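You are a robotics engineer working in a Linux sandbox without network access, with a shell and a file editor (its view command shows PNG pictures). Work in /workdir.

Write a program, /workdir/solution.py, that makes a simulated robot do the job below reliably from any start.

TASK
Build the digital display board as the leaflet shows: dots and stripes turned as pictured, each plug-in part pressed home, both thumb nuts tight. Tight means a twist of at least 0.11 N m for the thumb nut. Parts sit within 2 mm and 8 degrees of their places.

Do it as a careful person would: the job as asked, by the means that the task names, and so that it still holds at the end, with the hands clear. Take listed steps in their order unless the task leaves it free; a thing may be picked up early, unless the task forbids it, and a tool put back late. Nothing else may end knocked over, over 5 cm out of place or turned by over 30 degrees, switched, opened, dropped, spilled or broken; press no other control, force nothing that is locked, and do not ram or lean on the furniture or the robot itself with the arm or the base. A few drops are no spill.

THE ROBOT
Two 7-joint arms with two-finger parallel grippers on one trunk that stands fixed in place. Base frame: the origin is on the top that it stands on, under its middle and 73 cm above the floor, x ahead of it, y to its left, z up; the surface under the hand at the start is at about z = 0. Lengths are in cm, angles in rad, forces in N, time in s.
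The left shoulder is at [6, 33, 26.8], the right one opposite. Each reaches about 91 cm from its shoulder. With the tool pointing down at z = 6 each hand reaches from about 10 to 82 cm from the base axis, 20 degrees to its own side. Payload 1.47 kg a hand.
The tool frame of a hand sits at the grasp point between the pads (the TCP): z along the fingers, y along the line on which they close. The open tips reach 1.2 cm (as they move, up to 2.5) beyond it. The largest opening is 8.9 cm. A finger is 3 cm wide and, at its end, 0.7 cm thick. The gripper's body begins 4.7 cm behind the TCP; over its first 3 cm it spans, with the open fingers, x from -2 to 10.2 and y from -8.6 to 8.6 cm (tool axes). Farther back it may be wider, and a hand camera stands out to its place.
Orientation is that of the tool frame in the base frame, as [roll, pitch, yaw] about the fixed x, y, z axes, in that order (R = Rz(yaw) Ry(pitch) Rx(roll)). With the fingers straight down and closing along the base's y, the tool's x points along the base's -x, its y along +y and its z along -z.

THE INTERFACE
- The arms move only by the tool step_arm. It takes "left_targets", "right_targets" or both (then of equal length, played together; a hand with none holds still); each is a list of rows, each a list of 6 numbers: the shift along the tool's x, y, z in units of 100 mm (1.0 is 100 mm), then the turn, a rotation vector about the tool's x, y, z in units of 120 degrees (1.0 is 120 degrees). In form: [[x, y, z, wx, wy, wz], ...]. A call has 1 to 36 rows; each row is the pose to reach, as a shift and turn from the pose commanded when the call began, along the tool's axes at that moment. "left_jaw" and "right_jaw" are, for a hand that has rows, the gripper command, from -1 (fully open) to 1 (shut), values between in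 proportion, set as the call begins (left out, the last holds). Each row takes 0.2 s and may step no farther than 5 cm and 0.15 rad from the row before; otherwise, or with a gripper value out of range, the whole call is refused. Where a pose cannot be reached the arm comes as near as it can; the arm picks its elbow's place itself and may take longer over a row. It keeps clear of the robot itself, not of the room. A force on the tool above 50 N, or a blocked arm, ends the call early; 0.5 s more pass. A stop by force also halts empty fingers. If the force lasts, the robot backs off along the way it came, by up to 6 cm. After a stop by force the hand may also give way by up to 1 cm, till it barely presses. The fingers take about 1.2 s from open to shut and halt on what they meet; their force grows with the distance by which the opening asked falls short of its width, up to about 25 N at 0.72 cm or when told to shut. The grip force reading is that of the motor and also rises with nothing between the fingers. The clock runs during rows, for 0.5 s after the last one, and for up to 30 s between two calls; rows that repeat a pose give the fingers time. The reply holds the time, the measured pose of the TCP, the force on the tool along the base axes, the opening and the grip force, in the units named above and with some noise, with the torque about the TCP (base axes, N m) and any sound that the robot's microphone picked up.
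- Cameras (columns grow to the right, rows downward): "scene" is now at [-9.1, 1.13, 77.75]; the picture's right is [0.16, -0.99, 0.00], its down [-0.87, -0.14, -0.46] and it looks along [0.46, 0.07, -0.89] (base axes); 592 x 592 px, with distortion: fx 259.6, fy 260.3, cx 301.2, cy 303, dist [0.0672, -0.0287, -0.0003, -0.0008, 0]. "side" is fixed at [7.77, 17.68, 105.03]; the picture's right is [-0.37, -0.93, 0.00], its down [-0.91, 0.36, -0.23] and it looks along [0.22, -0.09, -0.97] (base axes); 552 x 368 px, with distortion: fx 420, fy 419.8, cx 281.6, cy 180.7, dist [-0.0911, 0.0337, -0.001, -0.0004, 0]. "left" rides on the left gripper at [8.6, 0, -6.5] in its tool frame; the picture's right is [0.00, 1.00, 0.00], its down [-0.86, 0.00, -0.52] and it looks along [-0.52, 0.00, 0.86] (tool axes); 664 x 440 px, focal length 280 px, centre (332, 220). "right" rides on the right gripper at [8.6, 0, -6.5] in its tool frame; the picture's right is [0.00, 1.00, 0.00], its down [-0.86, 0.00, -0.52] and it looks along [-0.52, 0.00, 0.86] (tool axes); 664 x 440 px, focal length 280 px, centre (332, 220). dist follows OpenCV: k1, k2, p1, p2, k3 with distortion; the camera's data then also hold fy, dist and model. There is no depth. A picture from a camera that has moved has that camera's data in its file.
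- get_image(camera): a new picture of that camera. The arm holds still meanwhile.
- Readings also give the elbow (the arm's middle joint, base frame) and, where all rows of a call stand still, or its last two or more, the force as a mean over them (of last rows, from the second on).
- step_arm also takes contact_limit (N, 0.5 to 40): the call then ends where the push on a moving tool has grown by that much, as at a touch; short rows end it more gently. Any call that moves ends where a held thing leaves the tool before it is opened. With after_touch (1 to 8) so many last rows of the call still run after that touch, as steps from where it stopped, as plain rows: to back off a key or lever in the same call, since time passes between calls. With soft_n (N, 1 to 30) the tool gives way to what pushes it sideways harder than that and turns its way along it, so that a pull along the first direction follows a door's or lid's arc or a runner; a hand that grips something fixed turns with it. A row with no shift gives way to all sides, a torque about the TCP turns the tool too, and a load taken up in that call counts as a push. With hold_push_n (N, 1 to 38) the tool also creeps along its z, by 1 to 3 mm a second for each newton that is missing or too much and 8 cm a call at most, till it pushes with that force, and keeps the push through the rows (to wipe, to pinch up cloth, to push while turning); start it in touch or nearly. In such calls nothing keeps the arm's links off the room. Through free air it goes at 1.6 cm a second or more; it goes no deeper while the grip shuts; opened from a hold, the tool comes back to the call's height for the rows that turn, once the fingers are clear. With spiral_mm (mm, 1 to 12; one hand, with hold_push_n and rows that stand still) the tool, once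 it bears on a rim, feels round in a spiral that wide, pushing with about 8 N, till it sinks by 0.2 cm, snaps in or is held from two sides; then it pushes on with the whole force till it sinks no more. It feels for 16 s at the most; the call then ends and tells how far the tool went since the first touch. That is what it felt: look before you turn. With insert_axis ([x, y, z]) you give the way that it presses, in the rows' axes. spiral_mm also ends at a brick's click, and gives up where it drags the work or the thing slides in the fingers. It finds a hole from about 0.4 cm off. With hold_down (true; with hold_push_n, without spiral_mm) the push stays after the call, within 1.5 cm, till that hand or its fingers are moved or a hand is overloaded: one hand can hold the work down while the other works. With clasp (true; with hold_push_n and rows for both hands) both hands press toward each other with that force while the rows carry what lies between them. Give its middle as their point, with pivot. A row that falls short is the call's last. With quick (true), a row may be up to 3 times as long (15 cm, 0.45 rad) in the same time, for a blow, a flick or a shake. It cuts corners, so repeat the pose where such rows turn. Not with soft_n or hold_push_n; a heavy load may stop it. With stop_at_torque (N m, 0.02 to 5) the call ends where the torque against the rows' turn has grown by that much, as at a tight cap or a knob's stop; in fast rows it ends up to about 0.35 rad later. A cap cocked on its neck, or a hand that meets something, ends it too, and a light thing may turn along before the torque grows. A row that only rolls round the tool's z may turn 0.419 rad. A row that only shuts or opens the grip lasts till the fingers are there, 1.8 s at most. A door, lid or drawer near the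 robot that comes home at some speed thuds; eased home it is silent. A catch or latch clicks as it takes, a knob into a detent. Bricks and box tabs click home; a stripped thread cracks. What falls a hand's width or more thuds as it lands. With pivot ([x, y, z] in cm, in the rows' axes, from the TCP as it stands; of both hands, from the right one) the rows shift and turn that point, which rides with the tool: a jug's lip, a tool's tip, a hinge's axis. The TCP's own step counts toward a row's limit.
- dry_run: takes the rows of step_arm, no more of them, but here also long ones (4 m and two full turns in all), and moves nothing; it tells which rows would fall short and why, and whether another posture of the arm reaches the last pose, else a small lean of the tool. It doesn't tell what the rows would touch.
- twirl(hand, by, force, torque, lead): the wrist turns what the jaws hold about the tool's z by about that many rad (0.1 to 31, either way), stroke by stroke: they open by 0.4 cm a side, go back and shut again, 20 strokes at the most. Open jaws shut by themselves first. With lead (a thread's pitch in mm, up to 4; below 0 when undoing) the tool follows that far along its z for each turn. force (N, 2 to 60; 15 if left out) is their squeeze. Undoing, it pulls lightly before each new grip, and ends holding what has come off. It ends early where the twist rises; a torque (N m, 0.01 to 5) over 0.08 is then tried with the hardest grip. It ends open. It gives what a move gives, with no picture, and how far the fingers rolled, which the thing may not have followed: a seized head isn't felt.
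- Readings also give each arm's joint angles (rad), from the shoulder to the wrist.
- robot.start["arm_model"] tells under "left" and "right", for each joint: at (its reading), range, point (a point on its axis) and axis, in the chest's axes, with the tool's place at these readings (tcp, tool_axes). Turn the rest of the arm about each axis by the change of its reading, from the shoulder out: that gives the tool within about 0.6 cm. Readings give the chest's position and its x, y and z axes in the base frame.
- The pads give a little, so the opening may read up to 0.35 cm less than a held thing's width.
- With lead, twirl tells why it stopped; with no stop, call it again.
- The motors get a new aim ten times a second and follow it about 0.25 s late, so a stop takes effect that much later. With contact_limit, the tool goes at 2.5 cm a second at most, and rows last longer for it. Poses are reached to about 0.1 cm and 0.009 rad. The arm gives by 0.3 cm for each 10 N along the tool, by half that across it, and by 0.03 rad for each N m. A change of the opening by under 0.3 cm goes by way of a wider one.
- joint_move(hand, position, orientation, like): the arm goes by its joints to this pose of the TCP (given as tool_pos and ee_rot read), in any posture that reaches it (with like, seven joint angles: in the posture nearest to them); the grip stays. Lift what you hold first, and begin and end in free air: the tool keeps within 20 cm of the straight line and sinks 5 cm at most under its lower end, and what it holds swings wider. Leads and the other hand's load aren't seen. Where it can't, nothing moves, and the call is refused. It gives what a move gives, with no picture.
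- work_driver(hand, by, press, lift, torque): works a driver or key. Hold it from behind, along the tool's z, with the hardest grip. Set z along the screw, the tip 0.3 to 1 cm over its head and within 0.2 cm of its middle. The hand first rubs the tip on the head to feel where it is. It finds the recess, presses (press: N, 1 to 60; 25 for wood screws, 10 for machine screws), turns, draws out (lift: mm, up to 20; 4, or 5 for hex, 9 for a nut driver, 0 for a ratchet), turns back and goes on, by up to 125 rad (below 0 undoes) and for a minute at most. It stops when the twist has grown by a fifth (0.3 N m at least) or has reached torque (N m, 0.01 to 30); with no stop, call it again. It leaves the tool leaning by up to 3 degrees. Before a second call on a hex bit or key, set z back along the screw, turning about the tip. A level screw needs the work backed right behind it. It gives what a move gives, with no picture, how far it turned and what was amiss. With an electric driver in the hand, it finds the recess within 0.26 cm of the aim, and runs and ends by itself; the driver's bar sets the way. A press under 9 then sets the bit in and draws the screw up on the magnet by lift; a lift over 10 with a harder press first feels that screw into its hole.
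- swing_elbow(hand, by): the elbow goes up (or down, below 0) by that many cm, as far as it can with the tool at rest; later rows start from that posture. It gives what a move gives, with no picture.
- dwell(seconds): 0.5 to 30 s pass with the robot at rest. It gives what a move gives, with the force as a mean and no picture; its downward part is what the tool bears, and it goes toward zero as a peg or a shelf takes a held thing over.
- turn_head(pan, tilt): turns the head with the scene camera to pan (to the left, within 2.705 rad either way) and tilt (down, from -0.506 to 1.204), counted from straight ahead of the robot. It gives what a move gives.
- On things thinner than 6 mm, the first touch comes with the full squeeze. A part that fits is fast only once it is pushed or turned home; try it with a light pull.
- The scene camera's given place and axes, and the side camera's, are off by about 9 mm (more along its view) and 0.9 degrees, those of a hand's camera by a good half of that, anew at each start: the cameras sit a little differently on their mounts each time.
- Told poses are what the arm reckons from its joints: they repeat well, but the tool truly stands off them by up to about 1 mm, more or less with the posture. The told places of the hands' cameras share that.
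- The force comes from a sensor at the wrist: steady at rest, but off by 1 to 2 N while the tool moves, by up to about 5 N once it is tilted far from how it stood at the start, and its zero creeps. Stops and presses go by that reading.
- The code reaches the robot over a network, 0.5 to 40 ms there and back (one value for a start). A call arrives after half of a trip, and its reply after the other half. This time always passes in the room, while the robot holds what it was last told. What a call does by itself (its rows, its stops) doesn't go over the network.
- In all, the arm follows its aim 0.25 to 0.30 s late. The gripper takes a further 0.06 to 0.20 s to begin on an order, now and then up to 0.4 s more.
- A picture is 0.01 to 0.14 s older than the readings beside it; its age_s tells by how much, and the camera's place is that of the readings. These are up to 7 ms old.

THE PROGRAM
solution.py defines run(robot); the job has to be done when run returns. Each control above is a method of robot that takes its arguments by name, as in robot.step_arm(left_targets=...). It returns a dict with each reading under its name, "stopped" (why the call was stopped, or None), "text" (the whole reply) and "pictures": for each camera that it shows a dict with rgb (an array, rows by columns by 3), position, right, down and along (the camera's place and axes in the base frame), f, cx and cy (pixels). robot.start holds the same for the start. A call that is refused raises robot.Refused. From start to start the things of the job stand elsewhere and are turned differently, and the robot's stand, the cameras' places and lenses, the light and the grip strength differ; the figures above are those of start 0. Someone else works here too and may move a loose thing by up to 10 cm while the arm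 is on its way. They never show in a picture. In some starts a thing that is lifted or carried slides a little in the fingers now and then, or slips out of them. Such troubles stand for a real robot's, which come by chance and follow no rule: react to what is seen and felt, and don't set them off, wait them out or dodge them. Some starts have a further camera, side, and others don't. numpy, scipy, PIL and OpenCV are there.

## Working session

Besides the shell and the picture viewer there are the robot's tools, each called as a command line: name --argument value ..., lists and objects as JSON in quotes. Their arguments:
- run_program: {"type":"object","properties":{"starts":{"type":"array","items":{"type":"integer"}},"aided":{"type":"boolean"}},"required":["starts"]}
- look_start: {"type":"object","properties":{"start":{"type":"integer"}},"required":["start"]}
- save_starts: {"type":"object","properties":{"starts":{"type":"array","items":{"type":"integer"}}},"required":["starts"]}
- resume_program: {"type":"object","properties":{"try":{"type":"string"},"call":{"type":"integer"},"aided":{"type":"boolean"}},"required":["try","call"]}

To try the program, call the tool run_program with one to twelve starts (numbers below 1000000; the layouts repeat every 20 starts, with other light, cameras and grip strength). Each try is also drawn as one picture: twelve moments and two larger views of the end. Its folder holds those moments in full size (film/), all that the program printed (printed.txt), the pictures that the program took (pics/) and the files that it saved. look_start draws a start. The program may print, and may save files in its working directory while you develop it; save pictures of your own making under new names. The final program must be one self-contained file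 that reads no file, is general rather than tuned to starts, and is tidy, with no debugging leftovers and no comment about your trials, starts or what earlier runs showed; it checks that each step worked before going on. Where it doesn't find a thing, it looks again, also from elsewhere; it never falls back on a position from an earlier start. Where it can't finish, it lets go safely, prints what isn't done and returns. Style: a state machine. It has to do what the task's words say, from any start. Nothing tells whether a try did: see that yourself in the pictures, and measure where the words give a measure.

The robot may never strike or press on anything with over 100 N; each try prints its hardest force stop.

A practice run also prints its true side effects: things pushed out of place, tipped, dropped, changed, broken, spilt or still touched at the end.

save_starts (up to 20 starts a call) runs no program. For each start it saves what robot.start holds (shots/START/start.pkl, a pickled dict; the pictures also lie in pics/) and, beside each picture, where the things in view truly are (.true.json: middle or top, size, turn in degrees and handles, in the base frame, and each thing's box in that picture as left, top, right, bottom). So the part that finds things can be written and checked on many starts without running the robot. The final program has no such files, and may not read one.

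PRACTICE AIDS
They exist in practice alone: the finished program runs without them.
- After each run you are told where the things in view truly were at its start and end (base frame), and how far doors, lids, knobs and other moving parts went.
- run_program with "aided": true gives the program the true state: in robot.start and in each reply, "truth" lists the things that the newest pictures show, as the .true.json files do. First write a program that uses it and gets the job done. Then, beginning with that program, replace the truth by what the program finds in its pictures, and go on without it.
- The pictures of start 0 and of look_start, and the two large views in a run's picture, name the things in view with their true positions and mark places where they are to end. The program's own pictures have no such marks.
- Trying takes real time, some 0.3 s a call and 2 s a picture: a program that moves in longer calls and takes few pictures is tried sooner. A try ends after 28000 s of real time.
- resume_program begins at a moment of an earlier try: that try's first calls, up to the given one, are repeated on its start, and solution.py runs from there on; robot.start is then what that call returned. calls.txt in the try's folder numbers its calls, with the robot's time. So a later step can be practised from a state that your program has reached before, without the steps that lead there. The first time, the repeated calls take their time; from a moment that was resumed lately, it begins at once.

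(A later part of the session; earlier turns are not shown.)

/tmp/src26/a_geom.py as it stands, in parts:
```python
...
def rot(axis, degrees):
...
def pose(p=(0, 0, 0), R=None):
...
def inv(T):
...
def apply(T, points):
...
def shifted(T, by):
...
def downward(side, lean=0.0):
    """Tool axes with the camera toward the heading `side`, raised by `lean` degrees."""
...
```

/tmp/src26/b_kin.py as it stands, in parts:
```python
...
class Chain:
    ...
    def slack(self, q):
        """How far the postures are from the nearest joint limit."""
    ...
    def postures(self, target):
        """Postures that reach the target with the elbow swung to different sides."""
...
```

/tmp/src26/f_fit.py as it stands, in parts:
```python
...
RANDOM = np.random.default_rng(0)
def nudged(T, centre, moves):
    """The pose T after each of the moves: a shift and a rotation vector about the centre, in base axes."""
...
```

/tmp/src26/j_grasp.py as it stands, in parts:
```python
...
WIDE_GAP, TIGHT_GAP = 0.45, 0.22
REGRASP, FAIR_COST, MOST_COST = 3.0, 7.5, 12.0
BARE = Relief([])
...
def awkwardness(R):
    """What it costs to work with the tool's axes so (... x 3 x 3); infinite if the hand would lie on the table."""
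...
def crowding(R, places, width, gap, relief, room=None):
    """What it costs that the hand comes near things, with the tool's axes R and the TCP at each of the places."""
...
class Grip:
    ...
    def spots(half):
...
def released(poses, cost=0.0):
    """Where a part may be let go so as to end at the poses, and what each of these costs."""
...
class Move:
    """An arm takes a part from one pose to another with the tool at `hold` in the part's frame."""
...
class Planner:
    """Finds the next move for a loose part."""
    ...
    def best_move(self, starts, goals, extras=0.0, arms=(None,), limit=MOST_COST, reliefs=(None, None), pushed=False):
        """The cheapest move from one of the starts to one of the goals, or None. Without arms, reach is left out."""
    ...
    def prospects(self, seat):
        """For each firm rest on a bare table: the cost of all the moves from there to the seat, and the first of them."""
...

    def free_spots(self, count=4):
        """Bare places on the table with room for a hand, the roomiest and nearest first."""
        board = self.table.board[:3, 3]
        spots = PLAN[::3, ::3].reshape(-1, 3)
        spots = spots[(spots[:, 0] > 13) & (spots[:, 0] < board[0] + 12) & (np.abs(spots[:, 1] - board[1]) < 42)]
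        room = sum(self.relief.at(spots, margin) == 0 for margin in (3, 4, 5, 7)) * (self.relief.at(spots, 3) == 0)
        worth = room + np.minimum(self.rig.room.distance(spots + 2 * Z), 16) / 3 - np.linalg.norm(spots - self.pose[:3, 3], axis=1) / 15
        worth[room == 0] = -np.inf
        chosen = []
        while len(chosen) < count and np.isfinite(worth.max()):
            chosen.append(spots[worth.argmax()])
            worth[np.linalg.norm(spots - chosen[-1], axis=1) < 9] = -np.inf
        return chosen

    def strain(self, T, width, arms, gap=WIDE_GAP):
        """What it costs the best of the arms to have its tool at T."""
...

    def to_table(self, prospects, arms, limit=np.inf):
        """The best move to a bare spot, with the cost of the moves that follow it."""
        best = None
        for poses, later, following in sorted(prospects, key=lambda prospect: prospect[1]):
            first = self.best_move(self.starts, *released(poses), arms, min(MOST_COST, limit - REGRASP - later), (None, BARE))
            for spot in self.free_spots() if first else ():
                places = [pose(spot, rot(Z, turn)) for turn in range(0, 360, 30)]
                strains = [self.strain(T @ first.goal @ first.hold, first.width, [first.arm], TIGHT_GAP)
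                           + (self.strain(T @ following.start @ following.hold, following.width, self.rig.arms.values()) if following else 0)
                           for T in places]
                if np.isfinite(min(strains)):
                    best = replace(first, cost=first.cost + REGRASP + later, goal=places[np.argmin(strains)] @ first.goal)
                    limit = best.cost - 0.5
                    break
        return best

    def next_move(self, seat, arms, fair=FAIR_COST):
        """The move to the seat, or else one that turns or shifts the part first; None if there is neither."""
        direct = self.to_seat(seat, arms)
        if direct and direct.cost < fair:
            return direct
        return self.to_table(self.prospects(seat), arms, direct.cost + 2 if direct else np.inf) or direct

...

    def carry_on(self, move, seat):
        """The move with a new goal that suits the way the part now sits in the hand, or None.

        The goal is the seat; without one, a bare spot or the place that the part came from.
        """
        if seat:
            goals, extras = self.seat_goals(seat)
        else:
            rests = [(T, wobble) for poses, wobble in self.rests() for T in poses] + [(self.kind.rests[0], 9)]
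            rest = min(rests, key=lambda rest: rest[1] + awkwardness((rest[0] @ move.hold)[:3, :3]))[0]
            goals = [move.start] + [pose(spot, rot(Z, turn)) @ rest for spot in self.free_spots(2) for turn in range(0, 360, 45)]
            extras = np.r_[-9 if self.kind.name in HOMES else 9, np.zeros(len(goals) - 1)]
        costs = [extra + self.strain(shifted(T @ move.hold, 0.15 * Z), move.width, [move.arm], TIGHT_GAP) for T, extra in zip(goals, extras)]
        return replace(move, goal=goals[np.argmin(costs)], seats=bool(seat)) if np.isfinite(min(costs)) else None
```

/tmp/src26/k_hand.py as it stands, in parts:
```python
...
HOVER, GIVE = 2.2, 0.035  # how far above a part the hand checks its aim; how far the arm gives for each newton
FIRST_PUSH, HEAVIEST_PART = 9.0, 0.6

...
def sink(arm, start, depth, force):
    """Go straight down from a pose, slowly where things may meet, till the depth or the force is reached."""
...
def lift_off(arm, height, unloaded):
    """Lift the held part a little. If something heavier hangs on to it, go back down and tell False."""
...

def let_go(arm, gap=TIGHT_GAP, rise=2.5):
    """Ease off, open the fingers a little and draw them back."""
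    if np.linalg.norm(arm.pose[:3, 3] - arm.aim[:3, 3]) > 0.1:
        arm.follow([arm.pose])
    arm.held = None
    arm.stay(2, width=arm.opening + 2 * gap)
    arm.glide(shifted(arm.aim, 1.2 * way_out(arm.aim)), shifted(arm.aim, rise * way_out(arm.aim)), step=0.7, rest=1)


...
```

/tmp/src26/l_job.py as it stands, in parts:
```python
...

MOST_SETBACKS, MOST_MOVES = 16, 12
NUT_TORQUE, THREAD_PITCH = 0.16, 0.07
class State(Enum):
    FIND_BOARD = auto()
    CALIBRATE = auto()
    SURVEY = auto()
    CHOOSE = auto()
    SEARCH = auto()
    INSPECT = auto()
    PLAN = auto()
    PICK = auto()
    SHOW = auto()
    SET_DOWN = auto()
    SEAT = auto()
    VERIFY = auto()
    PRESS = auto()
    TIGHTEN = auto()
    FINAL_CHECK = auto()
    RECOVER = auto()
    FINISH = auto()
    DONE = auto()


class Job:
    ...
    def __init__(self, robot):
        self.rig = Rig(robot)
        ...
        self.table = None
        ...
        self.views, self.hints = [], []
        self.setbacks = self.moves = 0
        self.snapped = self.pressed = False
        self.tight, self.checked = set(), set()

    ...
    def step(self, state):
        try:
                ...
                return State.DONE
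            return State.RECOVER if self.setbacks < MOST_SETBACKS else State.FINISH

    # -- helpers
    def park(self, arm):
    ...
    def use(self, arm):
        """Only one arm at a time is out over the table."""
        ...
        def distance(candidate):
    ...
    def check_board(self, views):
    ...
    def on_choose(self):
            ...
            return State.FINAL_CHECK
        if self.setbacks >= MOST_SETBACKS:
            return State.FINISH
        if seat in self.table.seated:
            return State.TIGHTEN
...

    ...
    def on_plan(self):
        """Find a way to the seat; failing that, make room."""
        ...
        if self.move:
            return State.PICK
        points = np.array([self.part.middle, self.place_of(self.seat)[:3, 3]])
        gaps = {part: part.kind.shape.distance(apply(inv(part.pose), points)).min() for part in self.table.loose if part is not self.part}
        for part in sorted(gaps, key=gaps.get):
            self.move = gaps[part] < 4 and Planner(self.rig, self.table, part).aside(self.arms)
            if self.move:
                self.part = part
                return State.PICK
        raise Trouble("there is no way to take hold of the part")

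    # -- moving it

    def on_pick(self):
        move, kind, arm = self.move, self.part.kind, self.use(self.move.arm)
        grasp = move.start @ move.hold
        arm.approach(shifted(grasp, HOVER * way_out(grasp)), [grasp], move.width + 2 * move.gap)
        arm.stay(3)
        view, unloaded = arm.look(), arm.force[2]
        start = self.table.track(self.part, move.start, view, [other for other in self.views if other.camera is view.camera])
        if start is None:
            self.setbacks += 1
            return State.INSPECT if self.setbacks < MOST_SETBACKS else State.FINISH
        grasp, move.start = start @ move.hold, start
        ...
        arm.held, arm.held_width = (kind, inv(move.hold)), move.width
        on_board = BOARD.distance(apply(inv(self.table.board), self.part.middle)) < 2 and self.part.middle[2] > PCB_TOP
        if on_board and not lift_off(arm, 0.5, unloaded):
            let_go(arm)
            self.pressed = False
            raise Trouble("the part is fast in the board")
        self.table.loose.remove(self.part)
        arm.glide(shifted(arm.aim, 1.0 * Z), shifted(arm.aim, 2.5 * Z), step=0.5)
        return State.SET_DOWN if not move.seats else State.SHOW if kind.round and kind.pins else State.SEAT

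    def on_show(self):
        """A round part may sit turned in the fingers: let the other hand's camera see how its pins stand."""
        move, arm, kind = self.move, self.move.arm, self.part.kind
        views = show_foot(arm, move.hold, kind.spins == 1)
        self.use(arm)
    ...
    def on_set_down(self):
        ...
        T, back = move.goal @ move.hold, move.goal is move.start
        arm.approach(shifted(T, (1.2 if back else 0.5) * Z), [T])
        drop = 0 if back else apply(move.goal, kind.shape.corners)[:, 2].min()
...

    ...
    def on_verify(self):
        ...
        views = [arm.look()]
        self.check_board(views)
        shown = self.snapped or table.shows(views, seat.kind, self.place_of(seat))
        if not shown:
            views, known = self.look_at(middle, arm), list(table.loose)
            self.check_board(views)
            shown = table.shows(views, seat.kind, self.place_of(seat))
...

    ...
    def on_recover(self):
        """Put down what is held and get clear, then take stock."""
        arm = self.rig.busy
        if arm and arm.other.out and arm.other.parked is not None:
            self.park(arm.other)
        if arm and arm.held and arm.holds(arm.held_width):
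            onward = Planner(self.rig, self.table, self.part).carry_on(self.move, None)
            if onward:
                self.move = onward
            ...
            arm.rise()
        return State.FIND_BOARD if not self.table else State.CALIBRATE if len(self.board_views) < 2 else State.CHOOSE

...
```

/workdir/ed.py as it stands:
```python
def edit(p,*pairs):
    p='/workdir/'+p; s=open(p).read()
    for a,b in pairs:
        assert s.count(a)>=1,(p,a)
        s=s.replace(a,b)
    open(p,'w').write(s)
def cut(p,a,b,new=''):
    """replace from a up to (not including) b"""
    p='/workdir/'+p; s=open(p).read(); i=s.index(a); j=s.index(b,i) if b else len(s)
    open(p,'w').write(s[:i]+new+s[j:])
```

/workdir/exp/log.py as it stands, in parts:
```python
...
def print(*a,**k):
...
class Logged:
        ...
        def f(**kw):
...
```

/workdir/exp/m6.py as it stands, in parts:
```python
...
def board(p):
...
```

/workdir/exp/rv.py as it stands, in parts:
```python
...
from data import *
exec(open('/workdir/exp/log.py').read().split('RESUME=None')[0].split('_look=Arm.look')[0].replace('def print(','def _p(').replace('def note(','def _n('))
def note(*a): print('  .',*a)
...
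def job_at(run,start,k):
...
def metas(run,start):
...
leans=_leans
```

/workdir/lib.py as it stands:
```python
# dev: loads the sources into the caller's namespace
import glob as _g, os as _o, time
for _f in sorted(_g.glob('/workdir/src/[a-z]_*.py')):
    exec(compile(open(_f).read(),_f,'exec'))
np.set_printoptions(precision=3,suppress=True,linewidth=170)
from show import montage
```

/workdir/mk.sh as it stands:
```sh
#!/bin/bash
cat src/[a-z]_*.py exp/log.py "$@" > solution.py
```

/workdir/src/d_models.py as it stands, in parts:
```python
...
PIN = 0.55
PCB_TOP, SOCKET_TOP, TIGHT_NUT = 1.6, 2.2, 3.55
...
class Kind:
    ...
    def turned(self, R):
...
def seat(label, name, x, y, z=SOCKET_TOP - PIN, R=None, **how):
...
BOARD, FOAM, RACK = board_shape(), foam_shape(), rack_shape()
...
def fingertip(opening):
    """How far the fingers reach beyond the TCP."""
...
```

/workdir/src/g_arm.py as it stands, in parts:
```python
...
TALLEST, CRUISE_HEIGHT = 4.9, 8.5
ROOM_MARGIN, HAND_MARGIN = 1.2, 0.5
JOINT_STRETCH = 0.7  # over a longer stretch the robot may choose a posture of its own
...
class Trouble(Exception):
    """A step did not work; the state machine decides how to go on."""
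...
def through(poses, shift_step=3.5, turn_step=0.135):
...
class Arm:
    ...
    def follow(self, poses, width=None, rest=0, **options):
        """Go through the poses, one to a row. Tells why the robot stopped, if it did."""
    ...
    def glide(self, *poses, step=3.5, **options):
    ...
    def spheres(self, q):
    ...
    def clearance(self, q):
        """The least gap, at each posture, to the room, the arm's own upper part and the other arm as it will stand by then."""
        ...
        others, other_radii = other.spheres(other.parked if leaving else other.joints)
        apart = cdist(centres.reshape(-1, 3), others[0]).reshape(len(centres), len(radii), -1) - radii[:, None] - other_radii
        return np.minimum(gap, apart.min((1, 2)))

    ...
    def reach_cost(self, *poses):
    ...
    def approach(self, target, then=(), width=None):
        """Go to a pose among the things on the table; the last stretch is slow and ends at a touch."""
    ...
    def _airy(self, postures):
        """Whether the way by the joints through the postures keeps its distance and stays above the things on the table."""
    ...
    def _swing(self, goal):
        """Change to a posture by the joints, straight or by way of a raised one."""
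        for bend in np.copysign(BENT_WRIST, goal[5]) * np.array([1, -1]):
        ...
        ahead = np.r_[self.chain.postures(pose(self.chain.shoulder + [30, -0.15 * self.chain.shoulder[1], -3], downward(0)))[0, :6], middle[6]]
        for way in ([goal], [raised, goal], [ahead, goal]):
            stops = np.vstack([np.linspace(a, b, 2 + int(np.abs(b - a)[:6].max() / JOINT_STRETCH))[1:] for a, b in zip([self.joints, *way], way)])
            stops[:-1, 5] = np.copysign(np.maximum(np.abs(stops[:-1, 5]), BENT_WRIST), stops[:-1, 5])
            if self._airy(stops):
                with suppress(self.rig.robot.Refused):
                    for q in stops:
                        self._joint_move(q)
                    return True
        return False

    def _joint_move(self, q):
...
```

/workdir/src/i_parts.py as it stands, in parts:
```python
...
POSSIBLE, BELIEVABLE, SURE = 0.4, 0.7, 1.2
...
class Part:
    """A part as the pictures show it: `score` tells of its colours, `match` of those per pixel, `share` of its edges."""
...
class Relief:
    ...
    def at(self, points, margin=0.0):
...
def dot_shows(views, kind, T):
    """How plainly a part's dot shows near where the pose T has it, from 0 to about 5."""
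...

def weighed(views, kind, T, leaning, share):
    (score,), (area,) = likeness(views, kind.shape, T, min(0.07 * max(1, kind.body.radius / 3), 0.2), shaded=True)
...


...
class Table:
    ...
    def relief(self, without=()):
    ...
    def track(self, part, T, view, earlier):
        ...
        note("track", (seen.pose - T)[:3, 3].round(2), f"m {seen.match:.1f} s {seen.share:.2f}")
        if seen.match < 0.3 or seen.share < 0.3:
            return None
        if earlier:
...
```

```bash
cd /workdir && cat > /tmp/e6.py <<'E'
import sys; sys.path.insert(0,'/workdir')
from ed import *
edit('src/j_grasp.py',
 ('def free_spots(self, count=4):','def free_spots(self, count=6):'),
 ('''        worth = room + np.minimum(self.rig.room.distance(spots + 2 * Z), 16) / 3 - np.linalg.norm(spots - self.pose[:3, 3], axis=1) / 15
''','''        worth = room + np.minimum(self.rig.room.distance(spots + 2 * Z), 16) / 3
        worth -= (np.linalg.norm(spots - self.pose[:3, 3], axis=1) + np.abs(spots[:, 1] - board[1])) / 20
'''))
cut('src/j_grasp.py','    def to_table(self','    def next_move(','''    def _placing(self, first, following):
        """The best bare place for the goal of a move, and what it costs extra if the following move can't start there."""
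        best = None, np.inf
        for spot in self.free_spots():
            places = [pose(spot, rot(Z, turn)) for turn in range(0, 360, 30)]
            now = np.array([self.strain(T @ first.goal @ first.hold, first.width, [first.arm], TIGHT_GAP) for T in places])
            then = [self.strain(T @ following.start @ following.hold, following.width, self.rig.arms.values())
                    if following and np.isfinite(cost) else 0 for T, cost in zip(places, now)]
            if np.isfinite(now + then).any():
                return places[np.argmin(now + then)], 0
            if best[0] is None and np.isfinite(now).any():
                best = places[now.argmin()], REGRASP
        return best

    def to_table(self, prospects, arms, limit=np.inf):
        """The best move to a bare spot, with the cost of the moves that follow it."""
        best = None
        for poses, later, following in sorted(prospects, key=lambda prospect: prospect[1]):
            first = self.best_move(self.starts, *released(poses), arms, min(MOST_COST, limit - REGRASP - later), (None, BARE))
            place, extra = self._placing(first, following) if first else (None, np.inf)
            if place is not None and first.cost + REGRASP + later + extra < limit:
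                best = replace(first, cost=first.cost + REGRASP + later + extra, goal=place @ first.goal)
                limit = best.cost - 0.5
        return best

''')
edit('src/j_grasp.py',('''    def carry_on(self''','''    def drag(self, arms):
        """A move in which shut fingertips bear on the part and draw it toward the open, or None."""
        skin, corners = (apply(self.pose, points) for points in (self.kind.shape.skin(0.3)[0], self.kind.body.corners))
        crest = corners[corners[:, 2] > corners[:, 2].max() - 0.05].mean(0)
        options = []
        for way in (rot(Z, turn) @ X for turn in range(0, 360, 15)):
            rolls = self.kind.round and abs(self.pose[2, 2]) < 0.3 and abs(self.pose[:3, 2] @ way) < 0.95
            shift = (1 if rolls else 3) * way
            if all((self.relief.at(skin + t * shift, -0.1) < skin[:, 2] + 0.15).all() for t in (0.3, 0.6, 1)):
                hemmed = sum(np.mean(self.relief.at(skin + shift, margin) > corners[:, 2].min() + 0.2) for margin in (0.5, 1, 2, 3))
                hemmed -= min(self.rig.room.distance(crest + shift), 16) / 4
                for side, ahead in product(range(0, 360, 15), (0, 0.3)):
                    T = pose(crest + ahead * way + fingertip(0) * Z, downward(side))
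                    cost = crowding(T[:3, :3], T[:3, 3] + [0 * shift, shift], 0, 0, self.relief, self.rig.room).sum()
                    options.append((cost + 4 * hemmed + 2 * ahead, T, shift))
        for cost, T, shift in sorted(options, key=lambda option: option[0])[:40]:
            arm = min(arms, key=lambda arm: arm.reach_cost(T, shifted(T, shift)))
            if np.isfinite(cost + arm.reach_cost(T, shifted(T, shift))):
                return Move(cost, arm, inv(self.pose) @ T, 0, 0, self.pose, shifted(self.pose, shift))
        return None

    def carry_on(self'''))
edit('src/k_hand.py',
 ('FIRST_PUSH, HEAVIEST_PART = 9.0, 0.6','FIRST_PUSH, PRYING_FORCE, HEAVIEST_PART = 9.0, 15.0, 0.85'),
 ('''def let_go(''','''def pry(arm, foot, height, unloaded):
    """Rock a stuck part about its foot, so that a fingertip levers its pins out. Tells whether it then lifts off."""
    low = arm.aim
    for axis in low[:3, :2].T:
        for T in nudged(low, foot, [np.r_[0, 0, 0, np.radians(degrees) * axis] for degrees in (25, -25)]):
            if np.isfinite(awkwardness(T[:3, :3]) + arm.strain(arm.joints, through([low, T]))[0]):
                arm.follow(through([low, T], 0.3, 0.06), rest=2, contact_limit=PRYING_FORCE)
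                arm.follow(through([arm.aim, low], 0.3, 0.06), rest=2)
        if lift_off(arm, height, unloaded):
            return True
    return False


def let_go('''))
edit('src/i_parts.py',
 ('''def weighed(''','''def turned_round(views, kind, T):
    """Whether the views show the part's dot at the other end than the pose T has it."""
    return dot_shows(views, kind, T @ kind.turned(rot(Z, 180))) > dot_shows(views, kind, T) + 1


def weighed('''),
 ('''        if seen.match < 0.3 or seen.share < 0.3:
''','''        if seen.match < 0.3 or seen.share < 0.3 or turned_round([view], part.kind, seen.pose):
'''))
edit('src/l_job.py',
 ('''    PICK = auto()
''','''    DRAG = auto()
    PICK = auto()
'''),
 ('''        self.setbacks = self.moves = 0
''','''        self.setbacks = self.moves = self.put_downs = 0
'''),
 ('''            return State.RECOVER if self.setbacks < MOST_SETBACKS else State.FINISH
''','''            return State.RECOVER if self.setbacks < MOST_SETBACKS + MOST_PUT_DOWNS + 2 else State.FINISH
'''),
 ('MOST_SETBACKS, MOST_MOVES = 16, 12','MOST_SETBACKS, MOST_MOVES, MOST_PUT_DOWNS = 16, 16, 3'),
 ('''                return State.PICK
        raise Trouble("there is no way to take hold of the part")

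    # -- moving it
''','''                return State.PICK
        self.move = Planner(self.rig, self.table, self.part).drag(self.arms)
        if not self.move:
            raise Trouble("there is no way to take hold of the part")
        return State.DRAG

    # -- moving it

    def on_drag(self):
        """Where the fingers don't fit round a part, a fingertip on top of it draws it clear."""
        move, arm = self.move, self.use(self.move.arm)
        start, goal = move.start @ move.hold, move.goal @ move.hold
        arm.approach(shifted(start, 0.6 * Z), [start, goal], 0)
        sink(arm, arm.aim, 0.8, 2)
        arm.follow([arm.aim] * 4 + through([arm.aim, shifted(arm.aim, (goal - start)[:3, 3])], 0.15), rest=1, hold_push_n=3)
        arm.aim = arm.pose
        arm.glide(shifted(arm.aim, 0.5 * Z), shifted(arm.aim, 2.5 * Z), step=0.3, rest=1)
        self.part.pose, self.move = shifted(move.start, 0.75 * (goal - start)[:3, 3]), None
        return State.INSPECT
'''),
 ('''        on_board = BOARD.distance(apply(inv(self.table.board), self.part.middle)) < 2 and self.part.middle[2] > PCB_TOP
        if on_board and not lift_off(arm, 0.5, unloaded):
            let_go(arm)
            self.pressed = False
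            raise Trouble("the part is fast in the board")
        self.table.loose.remove(self.part)
        arm.glide(shifted(arm.aim, 1.0 * Z), shifted(arm.aim, 2.5 * Z), step=0.5)
''','''        on_board = BOARD.distance(apply(inv(self.table.board), self.part.middle)) < 2 and self.part.middle[2] > PCB_TOP
        plugged, trial = kind.pins and start[2, 2] > 0.8 and start[2, 3] > 0.6, 0.55 if on_board else 1.2
        stuck = (on_board or plugged) and not lift_off(arm, trial, unloaded)
        if stuck and not (plugged and pry(arm, apply(start, PIN * Z), trial, unloaded)):
            let_go(arm)
            self.pressed = False
            raise Trouble("the part is stuck fast")
        self.table.loose.remove(self.part)
        self.put_downs = 0
        arm.glide(shifted(arm.aim, 1.0 * Z), shifted(arm.aim, 2.5 * Z), step=0.5)
        if stuck:
            raise Trouble("the part had to be pried loose, and needs a new grip")
'''),
 ('''        self.check_board(views)
        shown = self.snapped or''','''        self.check_board(views)
        if turned_round(views, seat.kind, place):
            table.loose.append(Part(seat.kind, place @ seat.kind.turned(rot(Z, 180)), match=SURE, share=1))
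            raise Trouble("the part is in its seat the wrong way round")
        shown = self.snapped or'''),
 ('''            onward = Planner(self.rig, self.table, self.part).carry_on(self.move, None)
''','''            self.put_downs += 1
            onward = self.put_downs <= MOST_PUT_DOWNS and Planner(self.rig, self.table, self.part).carry_on(self.move, None)
'''),
 ('''        return State.FIND_BOARD if not self.table''','''        if self.setbacks >= MOST_SETBACKS:
            return State.FINISH
        return State.FIND_BOARD if not self.table'''),
 ('''        arm = self.rig.busy
        if arm and self.on_recover() is State.SET_DOWN:
            self.on_set_down()
        if arm:
            self.park(arm)
        return State.DONE''','''        arm = self.rig.busy
        if arm and arm.held:
            let_go(arm)
        if arm:
            self.park(arm)
        return State.DONE'''),
 ('''            return State.INSPECT if self.setbacks < MOST_SETBACKS else State.FINISH''','''            return State.INSPECT if self.setbacks < MOST_SETBACKS else State.RECOVER'''))
E
python3 /tmp/e6.py; cat > /tmp/t.py <<'E'
from rv import *
import re
def last(run,s,name,label):
    return [int(re.match(r'\[(\d+)\]',l)[1]) for l in open(f'runs/{run:03d}_start{s}/log.txt') if l.startswith('[') and f' {name} {label}' in l]
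for s,k in ((52,90),(59,last(26,59,'PLAN','brown')[-1]),(41,115)):
    job=job_at(26,s,k); job.moves=1; t=time.time(); st=job.on_plan(); m=job.move
    print(s,k,st,round(time.time()-t),m.arm.name,round(m.cost,1),job.part.kind.name,m.start[:3,3].round(1),m.goal[:3,3].round(1),leans(m.start@m.hold),leans(m.goal@m.hold))
    t=time.time(); m=Planner(job.rig,job.table,job.part).drag(job.arms); print('  drag',round(time.time()-t),m and (m.arm.name,round(m.cost,1),(m.goal-m.start)[:3,3].round(1),leans(m.start@m.hold),(m.start@m.hold)[:3,3].round(2),job.part.middle.round(2)))
E
./py /tmp/t.py;  sed -n '1110,1172p' runs/026_start41/log.txt | cut -c1-200 | grep -v " pic "
```

```text
52 90 State.PICK 2 left 28.8 long chip [36.6 43.8  1. ] [34.  38.5  1. ] 24/0/0 150/0/0
  drag 1 ('left', np.float64(-16.0), array([-2.6, -1.5,  0. ]), '0/0/-0', array([36.62, 43.84,  2.85]), array([36.62, 43.84,  0.22]))
59 159 State.DRAG 3 right -2.8 brown capacitor [ 40.7 -10.8   0.5] [ 41.7 -10.6   0.5] 75/-0/-0 75/-0/-0
  drag 1 ('right', np.float64(-2.8), array([1. , 0.3, 0. ]), '75/-0/-0', array([ 40.7 , -12.14,   3.37]), array([ 40.67, -12.14,   0.5 ]))
41 115 State.PICK 3 left 11.0 brown capacitor [14.6 21.3  0.5] [28.2 38.5  0.5] -100/7/-0 -0/8/-0
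  drag 2 None
   #814 1365 st l5  p=[23.63,3.46,6.03] F=[0.5,-0.3,-0.5] w=1.52  
   #815 1368 st l18 lim=9.0 p=[23.69,3.42,5.37] F=[0.4,0.1,-1.3] w=1.52 row 13: touch 
  . push 0.24 False
   #816 1371 st l2 n=14.0 mm=4 axi=[-0.2588190451025208,-6.280949542830098e-18,0.9659258262890685] p=[23.71,3.33,5.1] F=[0.2,0.2,0.3] w=1.49 row 2: it sank and bears again, or is held from two sides t
  . spiral -0.03 [ 0.09 -0.13] True
   #817 1372 st l2 jaw=0.57 p=[23.71,3.33,5.09] F=[0.5,-0.1,-0.5] w=1.91  
   #818 1373 st l5  p=[23.69,3.34,7.57] F=[0.2,-0.5,-0.7] w=1.91  
[182] call 818 VERIFY relay 
[183] call 819 CHOOSE relay 
[184] call 819 INSPECT fuse 
   #820 1379 st l23 jaw=-1.0 p=[20.52,-20.6,11.03] F=[0.4,-0.5,-0.4] w=8.88  
   #821 1380 st l5 jaw=-1.0 p=[20.36,-21.46,10.94] F=[0.5,-0.2,-0.4] w=8.88  left hand out of reach, approached as far as the arm can: row 2 (row 2: the arm would meet the other arm; short by 1.3 cm a
!! fuse: the left arm did not get through: it fell short
[185] call 821 RECOVER fuse 
[186] call 821 CHOOSE fuse 
[187] call 821 INSPECT fuse 
   #822 1383 jo l0 dq=0.03 p=[39.35,5.41,17.6] F=[0.2,-0.6,-0.7] w=8.88  
   #823 1386 jo l0 dq=0.01 p=[36.04,28.01,23.79] F=[0.2,-0.2,-0.5] w=8.88  
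   #824 1387 jo l0 dq=0.06 p=[39.87,3.88,21.3] F=[0.3,-0.7,-0.6] w=8.88  
   #825 1388 jo l0 dq=0.04 p=[23.76,-21.41,10.91] F=[0.3,-0.7,-0.8] w=8.88  
   #826 1390 st l4 jaw=-1.0 p=[23.83,-21.3,6.06] F=[0.3,-0.5,-0.5] w=8.88  
   #828 1392 st l4  p=[31.53,-25.87,6.14] F=[0.3,-0.5,-0.3] w=8.88  
  . review fuse -> fuse [ 24.77 -28.71   1.97] up -0.01 yaw 0 m 5.4 s 0.73 l 1 moved [ 0.08  0.06 -0.09]
[188] call 829 PLAN fuse 
[189] call 829 PICK fuse left cost 5.8 w 0.6 gap 0.45 -90/37/0 > 90/37/-0 seats=True at [ 24.8 -30.3   2. ]
   #830 1396 st l11 jaw=0.66 p=[24.76,-28.24,7.77] F=[0.4,-0.6,-0.4] w=1.49  
   #831 1397 st l4 lim=6 p=[24.77,-28.24,6.72] F=[0.4,-0.7,-0.3] w=1.49  
   #832 1398 st l3  p=[24.77,-28.23,6.71] F=[0.1,-0.7,-0.6] w=1.49  
  . track [0.01 0.   0.  ] m 5.6 s 0.82
   #834 1401 st l10 lim=4 p=[24.72,-28.31,4.59] F=[0.2,-0.7,-0.4] w=1.49  
   #835 1402 st l2 jaw=1.0 p=[24.72,-28.31,4.58] F=[0.3,-0.7,-0.3] w=0.56  
   #836 1404 st l7  p=[24.78,-28.34,7.08] F=[0.3,-0.5,-0.6] w=0.56  
[190] call 836 SEAT fuse 
   #837 1405 st l2  p=[24.86,-28.33,10.81] F=[0.2,-0.5,-0.5] w=0.56  
   #838 1408 jo l0 dq=0.06 p=[41.37,-2.63,19.73] F=[0.0,-0.4,-0.5] w=0.56  
   #839 1409 jo l0 dq=0.01 p=[35.94,28.06,23.8] F=[0.3,-0.2,-0.7] w=0.56  
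   #840 1412 jo l0 dq=0.04 p=[34.45,11.02,18.9] F=[0.2,-0.4,-0.7] w=0.56  
   #841 1414 jo l0 dq=0.02 p=[23.69,-3.22,10.82] F=[0.4,-0.3,-0.8] w=0.56  
   #842 1416 st l3  p=[23.72,-3.34,7.8] F=[0.4,-0.3,-0.9] w=0.56  
   #843 1417 st l5 lim=6 p=[23.66,-3.31,6.09] F=[0.5,-0.4,-0.7] w=0.56  
   #845 1419 st l5  p=[23.65,-3.3,5.88] F=[0.4,-0.6,-0.8] w=0.56  
   #846 1423 st l17 lim=9.0 p=[23.69,-3.37,4.95] F=[0.6,-0.4,0.0] w=0.56 row 17: touch heard: snap
  . push -0.05 True
   #847 1424 st l2 jaw=0.78 p=[23.69,-3.37,4.95] F=[0.6,-0.5,-0.6] w=0.99  
   #848 1426 st l5  p=[23.62,-3.34,7.45] F=[0.5,-0.3,-0.5] w=0.99  
[191] call 848 VERIFY fuse 
[192] call 849 CHOOSE fuse 
[193] call 849 INSPECT cell 
   #850 1428 st l23 jaw=-1.0 p=[23.78,-7.04,10.87] F=[0.6,-0.5,-0.6] w=8.88  left hand out of reach, approached as far as the arm can: row 7 (row 7: the arm would meet the other arm; short by 1.0 cm a
!! cell: the left arm did not get through: it fell short
[194] call 850 RECOVER cell 
[195] call 850 CHOOSE cell 
[196] call 850 INSPECT cell 
   #851 1430 st l21 jaw=-1.0 p=[23.8,-7.03,10.87] F=[0.3,-0.5,-0.6] w=8.88  left hand out of reach, approached as far as the arm can: row 1 (row 1: the arm would meet the other arm; short by 0.7 cm an
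!! cell: the left arm did not get through: it fell short
[197] call 851 RECOVER cell 
[198] call 851 CHOOSE cell 
```

```bash
cd /workdir && cat > /tmp/t.py <<'E'
from rv import *
job=job_at(26,52,90); P=Planner(job.rig,job.table,job.part); print(job.table.board[:3,3],np.round(P.free_spots(),0).tolist())
for poses,cost,m in P.prospects(job.seat): print('up',poses[0][2,:3].round(2),round(cost,1),'w',m.width,leans(m.start@m.hold),'>',leans(m.goal@m.hold),m.goal[2,:3].round(2),m.goal[2,3].round(2))
pr=P.prospects(job.seat); ud=[p for p in pr if p[0][0][2,2]<-0.9][0]; f=ud[2]
for spot in P.free_spots():
    print(spot,[round(P.strain(pose(spot,rot(Z,t))@f.start@f.hold,f.width,job.arms),1) for t in range(0,360,30)])
job=job_at(26,41,185); a=job.rig.arms['left']; c,r=a.spheres(a.joints); o,ro=a.other.spheres(a.other.joints); D=cdist(c[0],o[0])-r[:,None]-ro; print(D.min(),np.unravel_index(D.argmin(),D.shape),len(r),a.other.pose[:3,3])
job=job_at(26,41,194); a=job.rig.arms['left']; c,r=a.spheres(a.joints); o,ro=a.other.spheres(a.other.joints); D=cdist(c[0],o[0])-r[:,None]-ro; print(D.min(),np.unravel_index(D.argmin(),D.shape),len(r))
E
./py /tmp/t.py; grep -o "#8\(21\|50\|51\) .*" runs/026_start41/log.txt | cut -c60-420
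```

```text
[22.918 -2.837  0.   ] [[34.0, 38.0, 0.0], [14.0, 14.0, 0.0], [25.0, 38.0, 0.0], [34.0, -34.0, 0.0], [16.0, 38.0, 0.0], [28.0, -18.0, 0.0]]
up [0. 1. 0.] 11.0 w 3.55 90/68/0 > 90/-22/0 [0. 0. 1.] 0.6
up [0. 0. 1.] 1.9 w 1.5000000000000009 180/0/0 > 90/0/0 [0. 0. 1.] 1.65
up [ 0. -1.  0.] 11.0 w 3.55 -90/68/-0 > -90/-22/0 [0. 0. 1.] 0.6
up [ 0.  0. -1.] 21.0 w 3.55 -90/68/0 > 90/-22/0 [0. 1. 0.] 1.05
[34.  38.5  0. ] [np.float64(inf), np.float64(inf), np.float64(inf), inf, inf, inf, inf, inf, np.float64(inf), np.float64(inf), np.float64(inf), np.float64(inf)]
[14.5 14.5  0. ] [inf, inf, inf, np.float64(4.0), inf, inf, inf, inf, inf, inf, inf, inf]
[25.  38.5  0. ] [np.float64(inf), np.float64(inf), np.float64(inf), inf, inf, inf, inf, inf, inf, inf, np.float64(3.0), np.float64(inf)]
[ 34.  -33.5   0. ] [inf, inf, inf, inf, inf, inf, inf, inf, np.float64(3.3), np.float64(inf), np.float64(inf), inf]
[16.  38.5  0. ] [np.float64(inf), inf, inf, inf, inf, inf, inf, inf, inf, np.float64(3.3), np.float64(3.0), np.float64(inf)]
[ 28.  -18.5   0. ] [inf, inf, inf, inf, inf, inf, inf, inf, inf, inf, inf, inf]
2.0766644953292133 (np.int64(20), np.int64(0)) 30 [ 29.99 -42.05  25.93]
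2.023469570428924 (np.int64(18), np.int64(0)) 30
,-0.4] w=8.88  left hand out of reach, approached as far as the arm can: row 2 (row 2: the arm would meet the other arm; short by 1.3 cm and 0.157 rad)
,-0.6] w=8.88  left hand out of reach, approached as far as the arm can: row 7 (row 7: the arm would meet the other arm; short by 1.0 cm and 0.175 rad)
-0.6] w=8.88  left hand out of reach, approached as far as the arm can: row 1 (row 1: the arm would meet the other arm; short by 0.7 cm and 0.14 rad)
```

```bash
cd /workdir && cat > /tmp/e7.py <<'E'
import sys; sys.path.insert(0,'/workdir')
from ed import *
edit('src/g_arm.py',
 ('''        apart = cdist(centres.reshape(-1, 3), others[0]).reshape(len(centres), len(radii), -1) - radii[:, None] - other_radii
''','''        apart = cdist(centres.reshape(-1, 3), others[0]).reshape(len(centres), len(radii), -1) - radii[:, None] - other_radii - ARM_MARGIN
        apart[:, links.stop:, links.stop:] += ARM_MARGIN
'''),
 ('ROOM_MARGIN, HAND_MARGIN = 1.2, 0.5','ROOM_MARGIN, HAND_MARGIN, ARM_MARGIN = 1.2, 0.5, 2.0'))
cut('src/j_grasp.py','    def _placing(self','    def next_move(','''    def _placed(self, move, following):
        """A move with its goal put on the best bare spot, or None. It costs more if the following move can't start there."""
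        flipped = replace(move, hold=move.hold @ pose(R=rot(Z, 180)))
        moves = [move] + [flipped] * bool(self.strain(move.start @ flipped.hold, move.width, [move.arm], move.gap) < 3)
        fallback = None
        for spot in self.free_spots():
            options = []
            for T in (pose(spot, rot(Z, turn)) for turn in range(0, 360, 30)):
                costs = [self.strain(T @ move.goal @ move.hold, move.width, [move.arm], TIGHT_GAP) for move in moves]
                if np.isfinite(min(costs)):
                    then = self.strain(T @ following.start @ following.hold, following.width, self.rig.arms.values()) if following else 0
                    options.append((then, min(costs), replace(moves[np.argmin(costs)], goal=T @ move.goal)))
            if options:
                then, _, best = min(options, key=lambda option: min(option[0], 99) + option[1])
                if np.isfinite(then):
                    return best
                if not fallback and np.linalg.norm((best.goal - best.start)[:2, 3]) > 9:
                    fallback = replace(best, cost=best.cost + REGRASP)
        return fallback

    def to_table(self, prospects, arms, limit=np.inf):
        """The best move to a bare spot, with the cost of the moves that follow it."""
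        best = None
        for poses, later, following in sorted(prospects, key=lambda prospect: prospect[1]):
            move = self.best_move(self.starts, *released(poses), arms, min(MOST_COST, limit - REGRASP - later), (None, BARE))
            move = move and self._placed(replace(move, cost=move.cost + REGRASP + later), following)
            if move and move.cost < limit:
                best, limit = move, move.cost - 0.5
        return best

''')
E
python3 /tmp/e7.py; cat > /tmp/t.py <<'E'
from rv import *
for s,k in ((52,90),(41,115)):
    job=job_at(26,s,k); job.moves=1; t=time.time(); st=job.on_plan(); m=job.move
    print(s,k,st,round(time.time()-t),m.arm.name,round(m.cost,1),job.part.kind.name,m.start[:3,3].round(1),m.goal[:3,3].round(1),leans(m.start@m.hold),leans(m.goal@m.hold))
for s in (48,51,120):
    job=job_at(26,s,10); a=job.rig.arms['left']; G=[]
    for m in metas(26,s):
        if m['tag'].startswith('SHOW'):
            c,r=a.spheres(np.array(m['q']['left'])); o,ro=a.other.spheres(np.array(m['q']['right'])); D=cdist(c[0],o[0])-r[:,None]-ro; h=D[20:,20:].min(); D[20:,20:]=99; G.append(f'{h:.1f}/{D.min():.1f}')
    print(*G)
E
./py /tmp/t.py; sed -n '228,240p;355,376p' runs/026_start59/log.txt | cut -c1-170 | grep -v " pic "; sed -n '335,348p;1335,1345p' runs/026_start41/log.txt | cut -c1-170 | grep -v " pic "
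```

```text
52 90 State.PICK 3 left 28.8 long chip [36.6 43.8  1. ] [ 28.  -18.5   1. ] -156/0/-0 60/0/-0
41 115 State.PICK 4 left 11.0 brown capacitor [14.6 21.3  0.5] [28.2 38.5  0.5] -100/7/-0 -0/8/-0
4.8/16.7 4.2/16.3 6.1/17.5 6.5/17.8 6.2/18.1 5.7/16.7 5.7/16.7 6.3/18.0 6.2/15.6 6.6/17.3 3.2/15.7 3.9/16.3 5.4/16.3 5.4/16.7
5.2/16.5 5.1/16.5 5.8/17.8 6.2/17.7 6.1/17.7 4.4/16.2 4.3/15.8 4.9/17.4 5.7/17.6 5.5/17.7 4.8/16.2 4.6/15.8 4.4/15.8 4.9/16.4
4.3/16.2 5.0/16.7 6.2/18.0 6.4/17.7 6.2/17.4 5.7/16.8 5.8/16.8 6.2/18.0 6.2/17.5 6.1/17.4 5.4/16.4 5.5/16.4 6.3/17.6 5.8/17.2 6.2/17.3 5.6/16.8 5.4/16.6 6.4/17.9 6.4/15.7 6.6/18.1 3.4/16.0 3.9/16.3 4.6/15.8 4.8/16.2
   #168 323 jo l0 dq=0.31 p=[38.74,-7.62,20.04] F=[-0.6,-0.5,0.3] w=3.83  
   #169 324 jo l0 dq=0.10 p=[34.39,3.02,15.42] F=[-0.9,-0.4,0.2] w=3.83  
   #170 326 jo l0 dq=0.07 p=[21.07,12.81,10.99] F=[-0.5,-0.2,0.2] w=3.83  
   #171 328 st l4 jaw=-1.0 p=[21.09,12.86,7.47] F=[-0.7,-0.4,0.3] w=8.88  
   #173 330 st l4  p=[22.51,21.66,7.5] F=[-1.2,-0.6,0.2] w=8.88  
  . review digit -> digit [20.55 17.43  1.7 ] up 0.00 yaw -60 m 4.2 s 0.74 l 0 moved [ 0.05 -0.07  0.  ]
[39] call 174 PLAN digit 3 
[40] call 174 PICK digit 3 right cost 6.4 w 2.5 gap 0.45 -150/-22/0 > 90/68/0 seats=False at [21.4 17.9  1.7]
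   #175 332 st l1  p=[22.58,21.7,10.97] F=[-0.2,-0.2,0.0] w=8.88  
!! digit 3: the left arm reaches none of the places that it should go to
[41] call 175 RECOVER digit 3 
  . review colon -> colon [24.58 -1.51  0.98] up 1.00 yaw 7 m 5.8 s 0.90 l 0 moved [-0.07 -0.03  0.  ]
  . review long chip -> long chip [26.04 -1.47  0.96] up 0.38 yaw -84 m 0.6 s 0.54 l 1 moved [-0.11 -0.16 -0.33]
[63] call 258 CHOOSE digit 4 
[64] call 258 SEARCH digit 4 
[65] call 258 INSPECT digit 4 
   #259 471 st r20 jaw=-1.0 p=[28.17,-5.85,6.89] F=[0.2,-0.1,-0.2] w=8.88  
   #261 472 st r4  p=[22.33,1.03,6.88] F=[-0.1,0.1,-0.4] w=8.88  
  . review long chip -> colon [25.13 -1.23  0.39] up 0.95 yaw -17 m 2.4 s 0.21 l 1 moved [-0.82  0.6  -0.75]
[66] call 262 CHOOSE digit 4 
[67] call 262 SEARCH digit 4 
   #263 476 st r11 jaw=1.0 p=[21.54,2.71,11.84] F=[0.1,0.2,-0.3] w=0.0  
   #265 477 st r4  p=[21.47,-6.4,11.74] F=[0.0,-0.1,-0.3] w=0.0  
[68] call 266 CHOOSE digit 4 
[69] call 266 SEARCH digit 4 
!! digit 4: no digit is in sight
[70] call 266 RECOVER digit 4 
[71] call 266 CHOOSE digit 4 
[72] call 266 SEARCH digit 4 
   REFUSED joint_move it found no way there; nothing moved
   #243 412 jo l0 dq=0.05 p=[32.0,0.34,27.24] F=[-0.5,-0.2,0.6] w=1.06  
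   REFUSED joint_move it found no way there; nothing moved
   REFUSED joint_move it found no way there; nothing moved
   REFUSED joint_move it found no way there; nothing moved
   REFUSED joint_move it found no way there; nothing moved
   REFUSED joint_move it found no way there; nothing moved
   #244 414 jo l0 dq=0.02 p=[42.87,10.82,19.93] F=[-0.1,-0.3,0.0] w=1.06  
   #245 415 jo l0 dq=0.01 p=[41.72,25.94,12.99] F=[0.3,0.1,0.0] w=1.06  
   #246 417 jo l0 dq=0.06 p=[29.46,35.96,10.46] F=[-0.1,-0.2,-0.3] w=1.06  
   #247 418 st l3  p=[29.5,35.93,7.7] F=[-0.4,-0.1,-0.3] w=1.06  
   #248 421 st l10 lim=6 p=[29.5,35.93,3.53] F=[-0.2,0.1,0.3] w=1.06 row 10: touch 
!! colon: the left arm did not get through: stopped in row 10 (left hand): the force on the tool changed by as much as was asked; the commanded pose now lies on the row's
[55] call 248 RECOVER colon 
   REFUSED joint_move it found no way there; nothing moved
   REFUSED joint_move it found no way there; nothing moved
   REFUSED joint_move it found no way there; nothing moved
   REFUSED joint_move it found no way there; nothing moved
   REFUSED joint_move it found no way there; nothing moved
   REFUSED joint_move it found no way there; nothing moved
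   REFUSED joint_move it found no way there; nothing moved
   REFUSED joint_move it found no way there; nothing moved
   REFUSED joint_move it found no way there; nothing moved
!! right spacer: the right arm finds no free way to [ 30.8 -11.5   8. ]
[227] call 964 RECOVER right spacer 
```

```bash
cd /workdir && python3 - <<'E'
from ed import *
edit('src/l_job.py',('arm.approach(shifted(T, (1.2 if back else 0.5) * Z), [T])','arm.approach(shifted(T, 1.3 * Z), [T])'))
E
cat > /tmp/t.py <<'E'
from rv import *
job=job_at(26,59,41); a=job.rig.arms['left']; print(job.rig.busy.name,a.joints,a.parked,a.clearance(a.joints),job.table.board[:2,3], a.other.joints,a.other.out)
def show(way):
    path = np.vstack([np.linspace(x, b, 8) for x, b in zip([a.joints, *way], way)]); c,r=a.spheres(path)
    print('  gap',a.clearance(path).round(1),'low',(c[:,:,2]-r).min().round(1))
goal=a.parked; middle=(a.joints+goal)/2
ahead = np.r_[a.chain.postures(pose(a.chain.shoulder + [30, -0.15 * a.chain.shoulder[1], -3], downward(0)))[0, :6], middle[6]]
print(ahead)
for way in ([goal],[middle-[0,.3,0,.1,0,0,0],goal],[ahead,goal]): show(way)
E
./py /tmp/t.py; sed -n '218,228p' runs/026_start59/log.txt | cut -c1-170
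```

```text
left [ 1.67  -0.489 -0.688  2.782  2.524 -0.75   1.311] [ 0.124 -1.023  0.009  2.698  0.009  1.466  0.649] [2.837] [32.991 -7.745] [-0.318 -0.787 -0.037  2.594 -0.021  1.337  0.187] False
[ 0.164 -0.587  0.     2.541  0.     1.187  0.98 ]
  gap [ 2.8 -0.2 -2.3 -3.3 -2.9 -1.1  2.1  5.5] low 8.5
  gap [ 2.8  0.1 -2.3 -4.4 -6.  -7.2 -7.9 -8.  -8.  -6.6 -4.9 -3.  -0.8  1.5  4.   5.5] low 8.5
  gap [2.8 1.4 0.7 0.7 1.4 2.8 4.8 7.4 7.4 7.2 7.  6.9 6.8 6.4 5.9 5.5] low 8.5
  . spiral 0.03 [-0.01 -0.16] True
   #162 316 st l2 jaw=0.13 p=[36.31,-6.24,5.14] F=[-0.2,-0.5,0.1] w=3.83  
   #163 318 st l5  p=[36.31,-6.19,7.65] F=[-0.1,-0.4,0.0] w=3.83  
[36] call 163 VERIFY digit 2 
   #164 pic 42 left e=[0.   0.05 0.01] [ 0 -1  0]
[37] call 164 CHOOSE digit 2 
[38] call 164 INSPECT digit 3 
   #165 319 st l1  p=[36.34,-6.2,11.04] F=[-0.7,-0.5,0.3] w=3.83  
   #166 320 jo l0 dq=0.02 p=[34.1,-13.33,14.91] F=[-0.3,0.1,0.2] w=3.83  
   #167 322 jo l0 dq=0.03 p=[36.59,-14.16,19.42] F=[-0.2,-0.5,0.2] w=3.83  
   #168 323 jo l0 dq=0.31 p=[38.74,-7.62,20.04] F=[-0.6,-0.5,0.3] w=3.83  
```

```bash
cd /workdir && python3 - <<'E'
from ed import *
edit('src/g_arm.py',('''        for way in ([goal], [raised, goal], [ahead, goal]):
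''','''        wrist_apart = [np.r_[ahead[:4] - [0, 0, 0, 0.4], q[4:]] for q in (self.joints, goal)]
        for way in ([goal], [raised, goal], [ahead, goal], [wrist_apart[0], ahead, goal], [ahead, wrist_apart[1], goal], [*wrist_apart, goal]):
'''),
('"""Change to a posture by the joints, straight or by way of a raised one."""','"""Change to a posture by the joints, straight or by way of postures with the hand in the open."""'))
E
cat >> /tmp/t.py <<'E'
w=[np.r_[ahead[:4] - [0, 0, 0, 0.4], q[4:]] for q in (a.joints, goal)]
for way in ([w[0],ahead,goal],[ahead,w[1],goal],[*w,goal]): show(way)
E
./py /tmp/t.py | tail -3; : > exp/o.py; ./mk.sh exp/o.py
```

```text
  gap [2.8 1.4 0.7 0.7 1.4 2.8 4.8 7.4 7.4 6.3 7.4 7.4 7.4 7.4 7.4 7.4 7.4 7.2 7.  6.9 6.8 6.4 5.9 5.5] low 8.5
  gap [2.8 1.4 0.7 0.7 1.4 2.8 4.8 7.4 7.4 7.4 7.4 7.4 7.4 7.4 7.4 7.4 7.4 7.2 7.  6.9 6.8 6.4 5.9 5.5] low 8.5
  gap [2.8 1.4 0.7 0.7 1.4 2.8 4.8 7.4 7.4 6.8 7.4 7.4 7.4 7.4 7.4 7.4 7.4 7.2 7.  6.9 6.8 6.4 5.9 5.5] low 8.5
```

```bash
cd /workdir && python3 - <<'E'
from ed import *
cut('src/g_arm.py','        wrist_apart =','            stops = np.vstack','''        detours = np.linspace(self.joints, ahead, 40) + RANDOM.normal(0, 0.3, (40, 7))
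        ways = [[goal], [raised, goal], [ahead, goal]] + [[q, *rest] for q in detours for rest in ([goal], [ahead, goal]) if self.chain.slack(q) > 0.1]
        refusals = 0
        for way in ways:
''')
edit('src/g_arm.py',('''            if self._airy(stops):
                with suppress(self.rig.robot.Refused):
                    for q in stops:
                        self._joint_move(q)
                    return True
''','''            if refusals < 3 and self._airy(stops):
                try:
                    for q in stops:
                        self._joint_move(q)
                    return True
                except self.rig.robot.Refused:
                    refusals += 1
'''))
E
cat > /tmp/t.py <<'E'
from rv import *
import lib
for i in range(4):
    job=job_at(26,59,41); a=job.rig.arms['left']; a._joint_move=lambda q:print('  ',q.round(1),end=''); t=time.time(); print(a._swing(a.parked),time.time()-t)
E
./py /tmp/t.py | cut -c1-330;  ./mk.sh exp/o.py
```

```text
   [ 1.8 -0.4 -0.6  2.7  2.5 -0.3  1.6]   [ 1.8 -0.3 -0.5  2.7  2.6  0.3  1.8]   [ 1.4 -0.3 -0.4  2.6  1.9  0.4  1.6]   [ 1.  -0.4 -0.3  2.6  1.3  0.7  1.4]   [ 0.6 -0.5 -0.1  2.6  0.6  0.9  1.2]   [ 0.2 -0.6  0.   2.5  0.   1.2  1. ]   [ 0.1 -1.   0.   2.7  0.   1.5  0.6]True 0.07841706275939941
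   [ 1.5 -0.4 -0.7  2.6  2.6 -0.9  1.6]   [ 1.2 -0.4 -0.5  2.6  2.  -0.4  1.4]   [ 0.8 -0.5 -0.3  2.6  1.3  0.3  1.3]   [ 0.5 -0.5 -0.2  2.6  0.7  0.7  1.1]   [ 0.2 -0.6  0.   2.5  0.   1.2  1. ]   [ 0.1 -1.   0.   2.7  0.   1.5  0.6]True 0.06246232986450195
   [ 1.4 -0.1 -0.7  2.7  2.4 -0.9  1.7]   [ 1.1 -0.2 -0.5  2.6  1.8 -0.3  1.5]   [ 0.8 -0.4 -0.4  2.6  1.2  0.3  1.3]   [ 0.5 -0.5 -0.2  2.6  0.6  0.7  1.2]   [ 0.2 -0.6  0.   2.5  0.   1.2  1. ]   [ 0.1 -1.   0.   2.7  0.   1.5  0.6]True 0.0420680046081543
   [ 1.4 -0.3 -0.7  2.8  2.3 -0.5  1.5]   [ 1.1 -0.4 -0.5  2.7  1.7 -0.3  1.4]   [ 0.8 -0.5 -0.4  2.7  1.1  0.3  1.2]   [ 0.5 -0.5 -0.2  2.6  0.6  0.8  1.1]   [ 0.2 -0.6  0.   2.5  0.   1.2  1. ]   [ 0.1 -1.   0.   2.7  0.   1.5  0.6]True 0.03240537643432617
```

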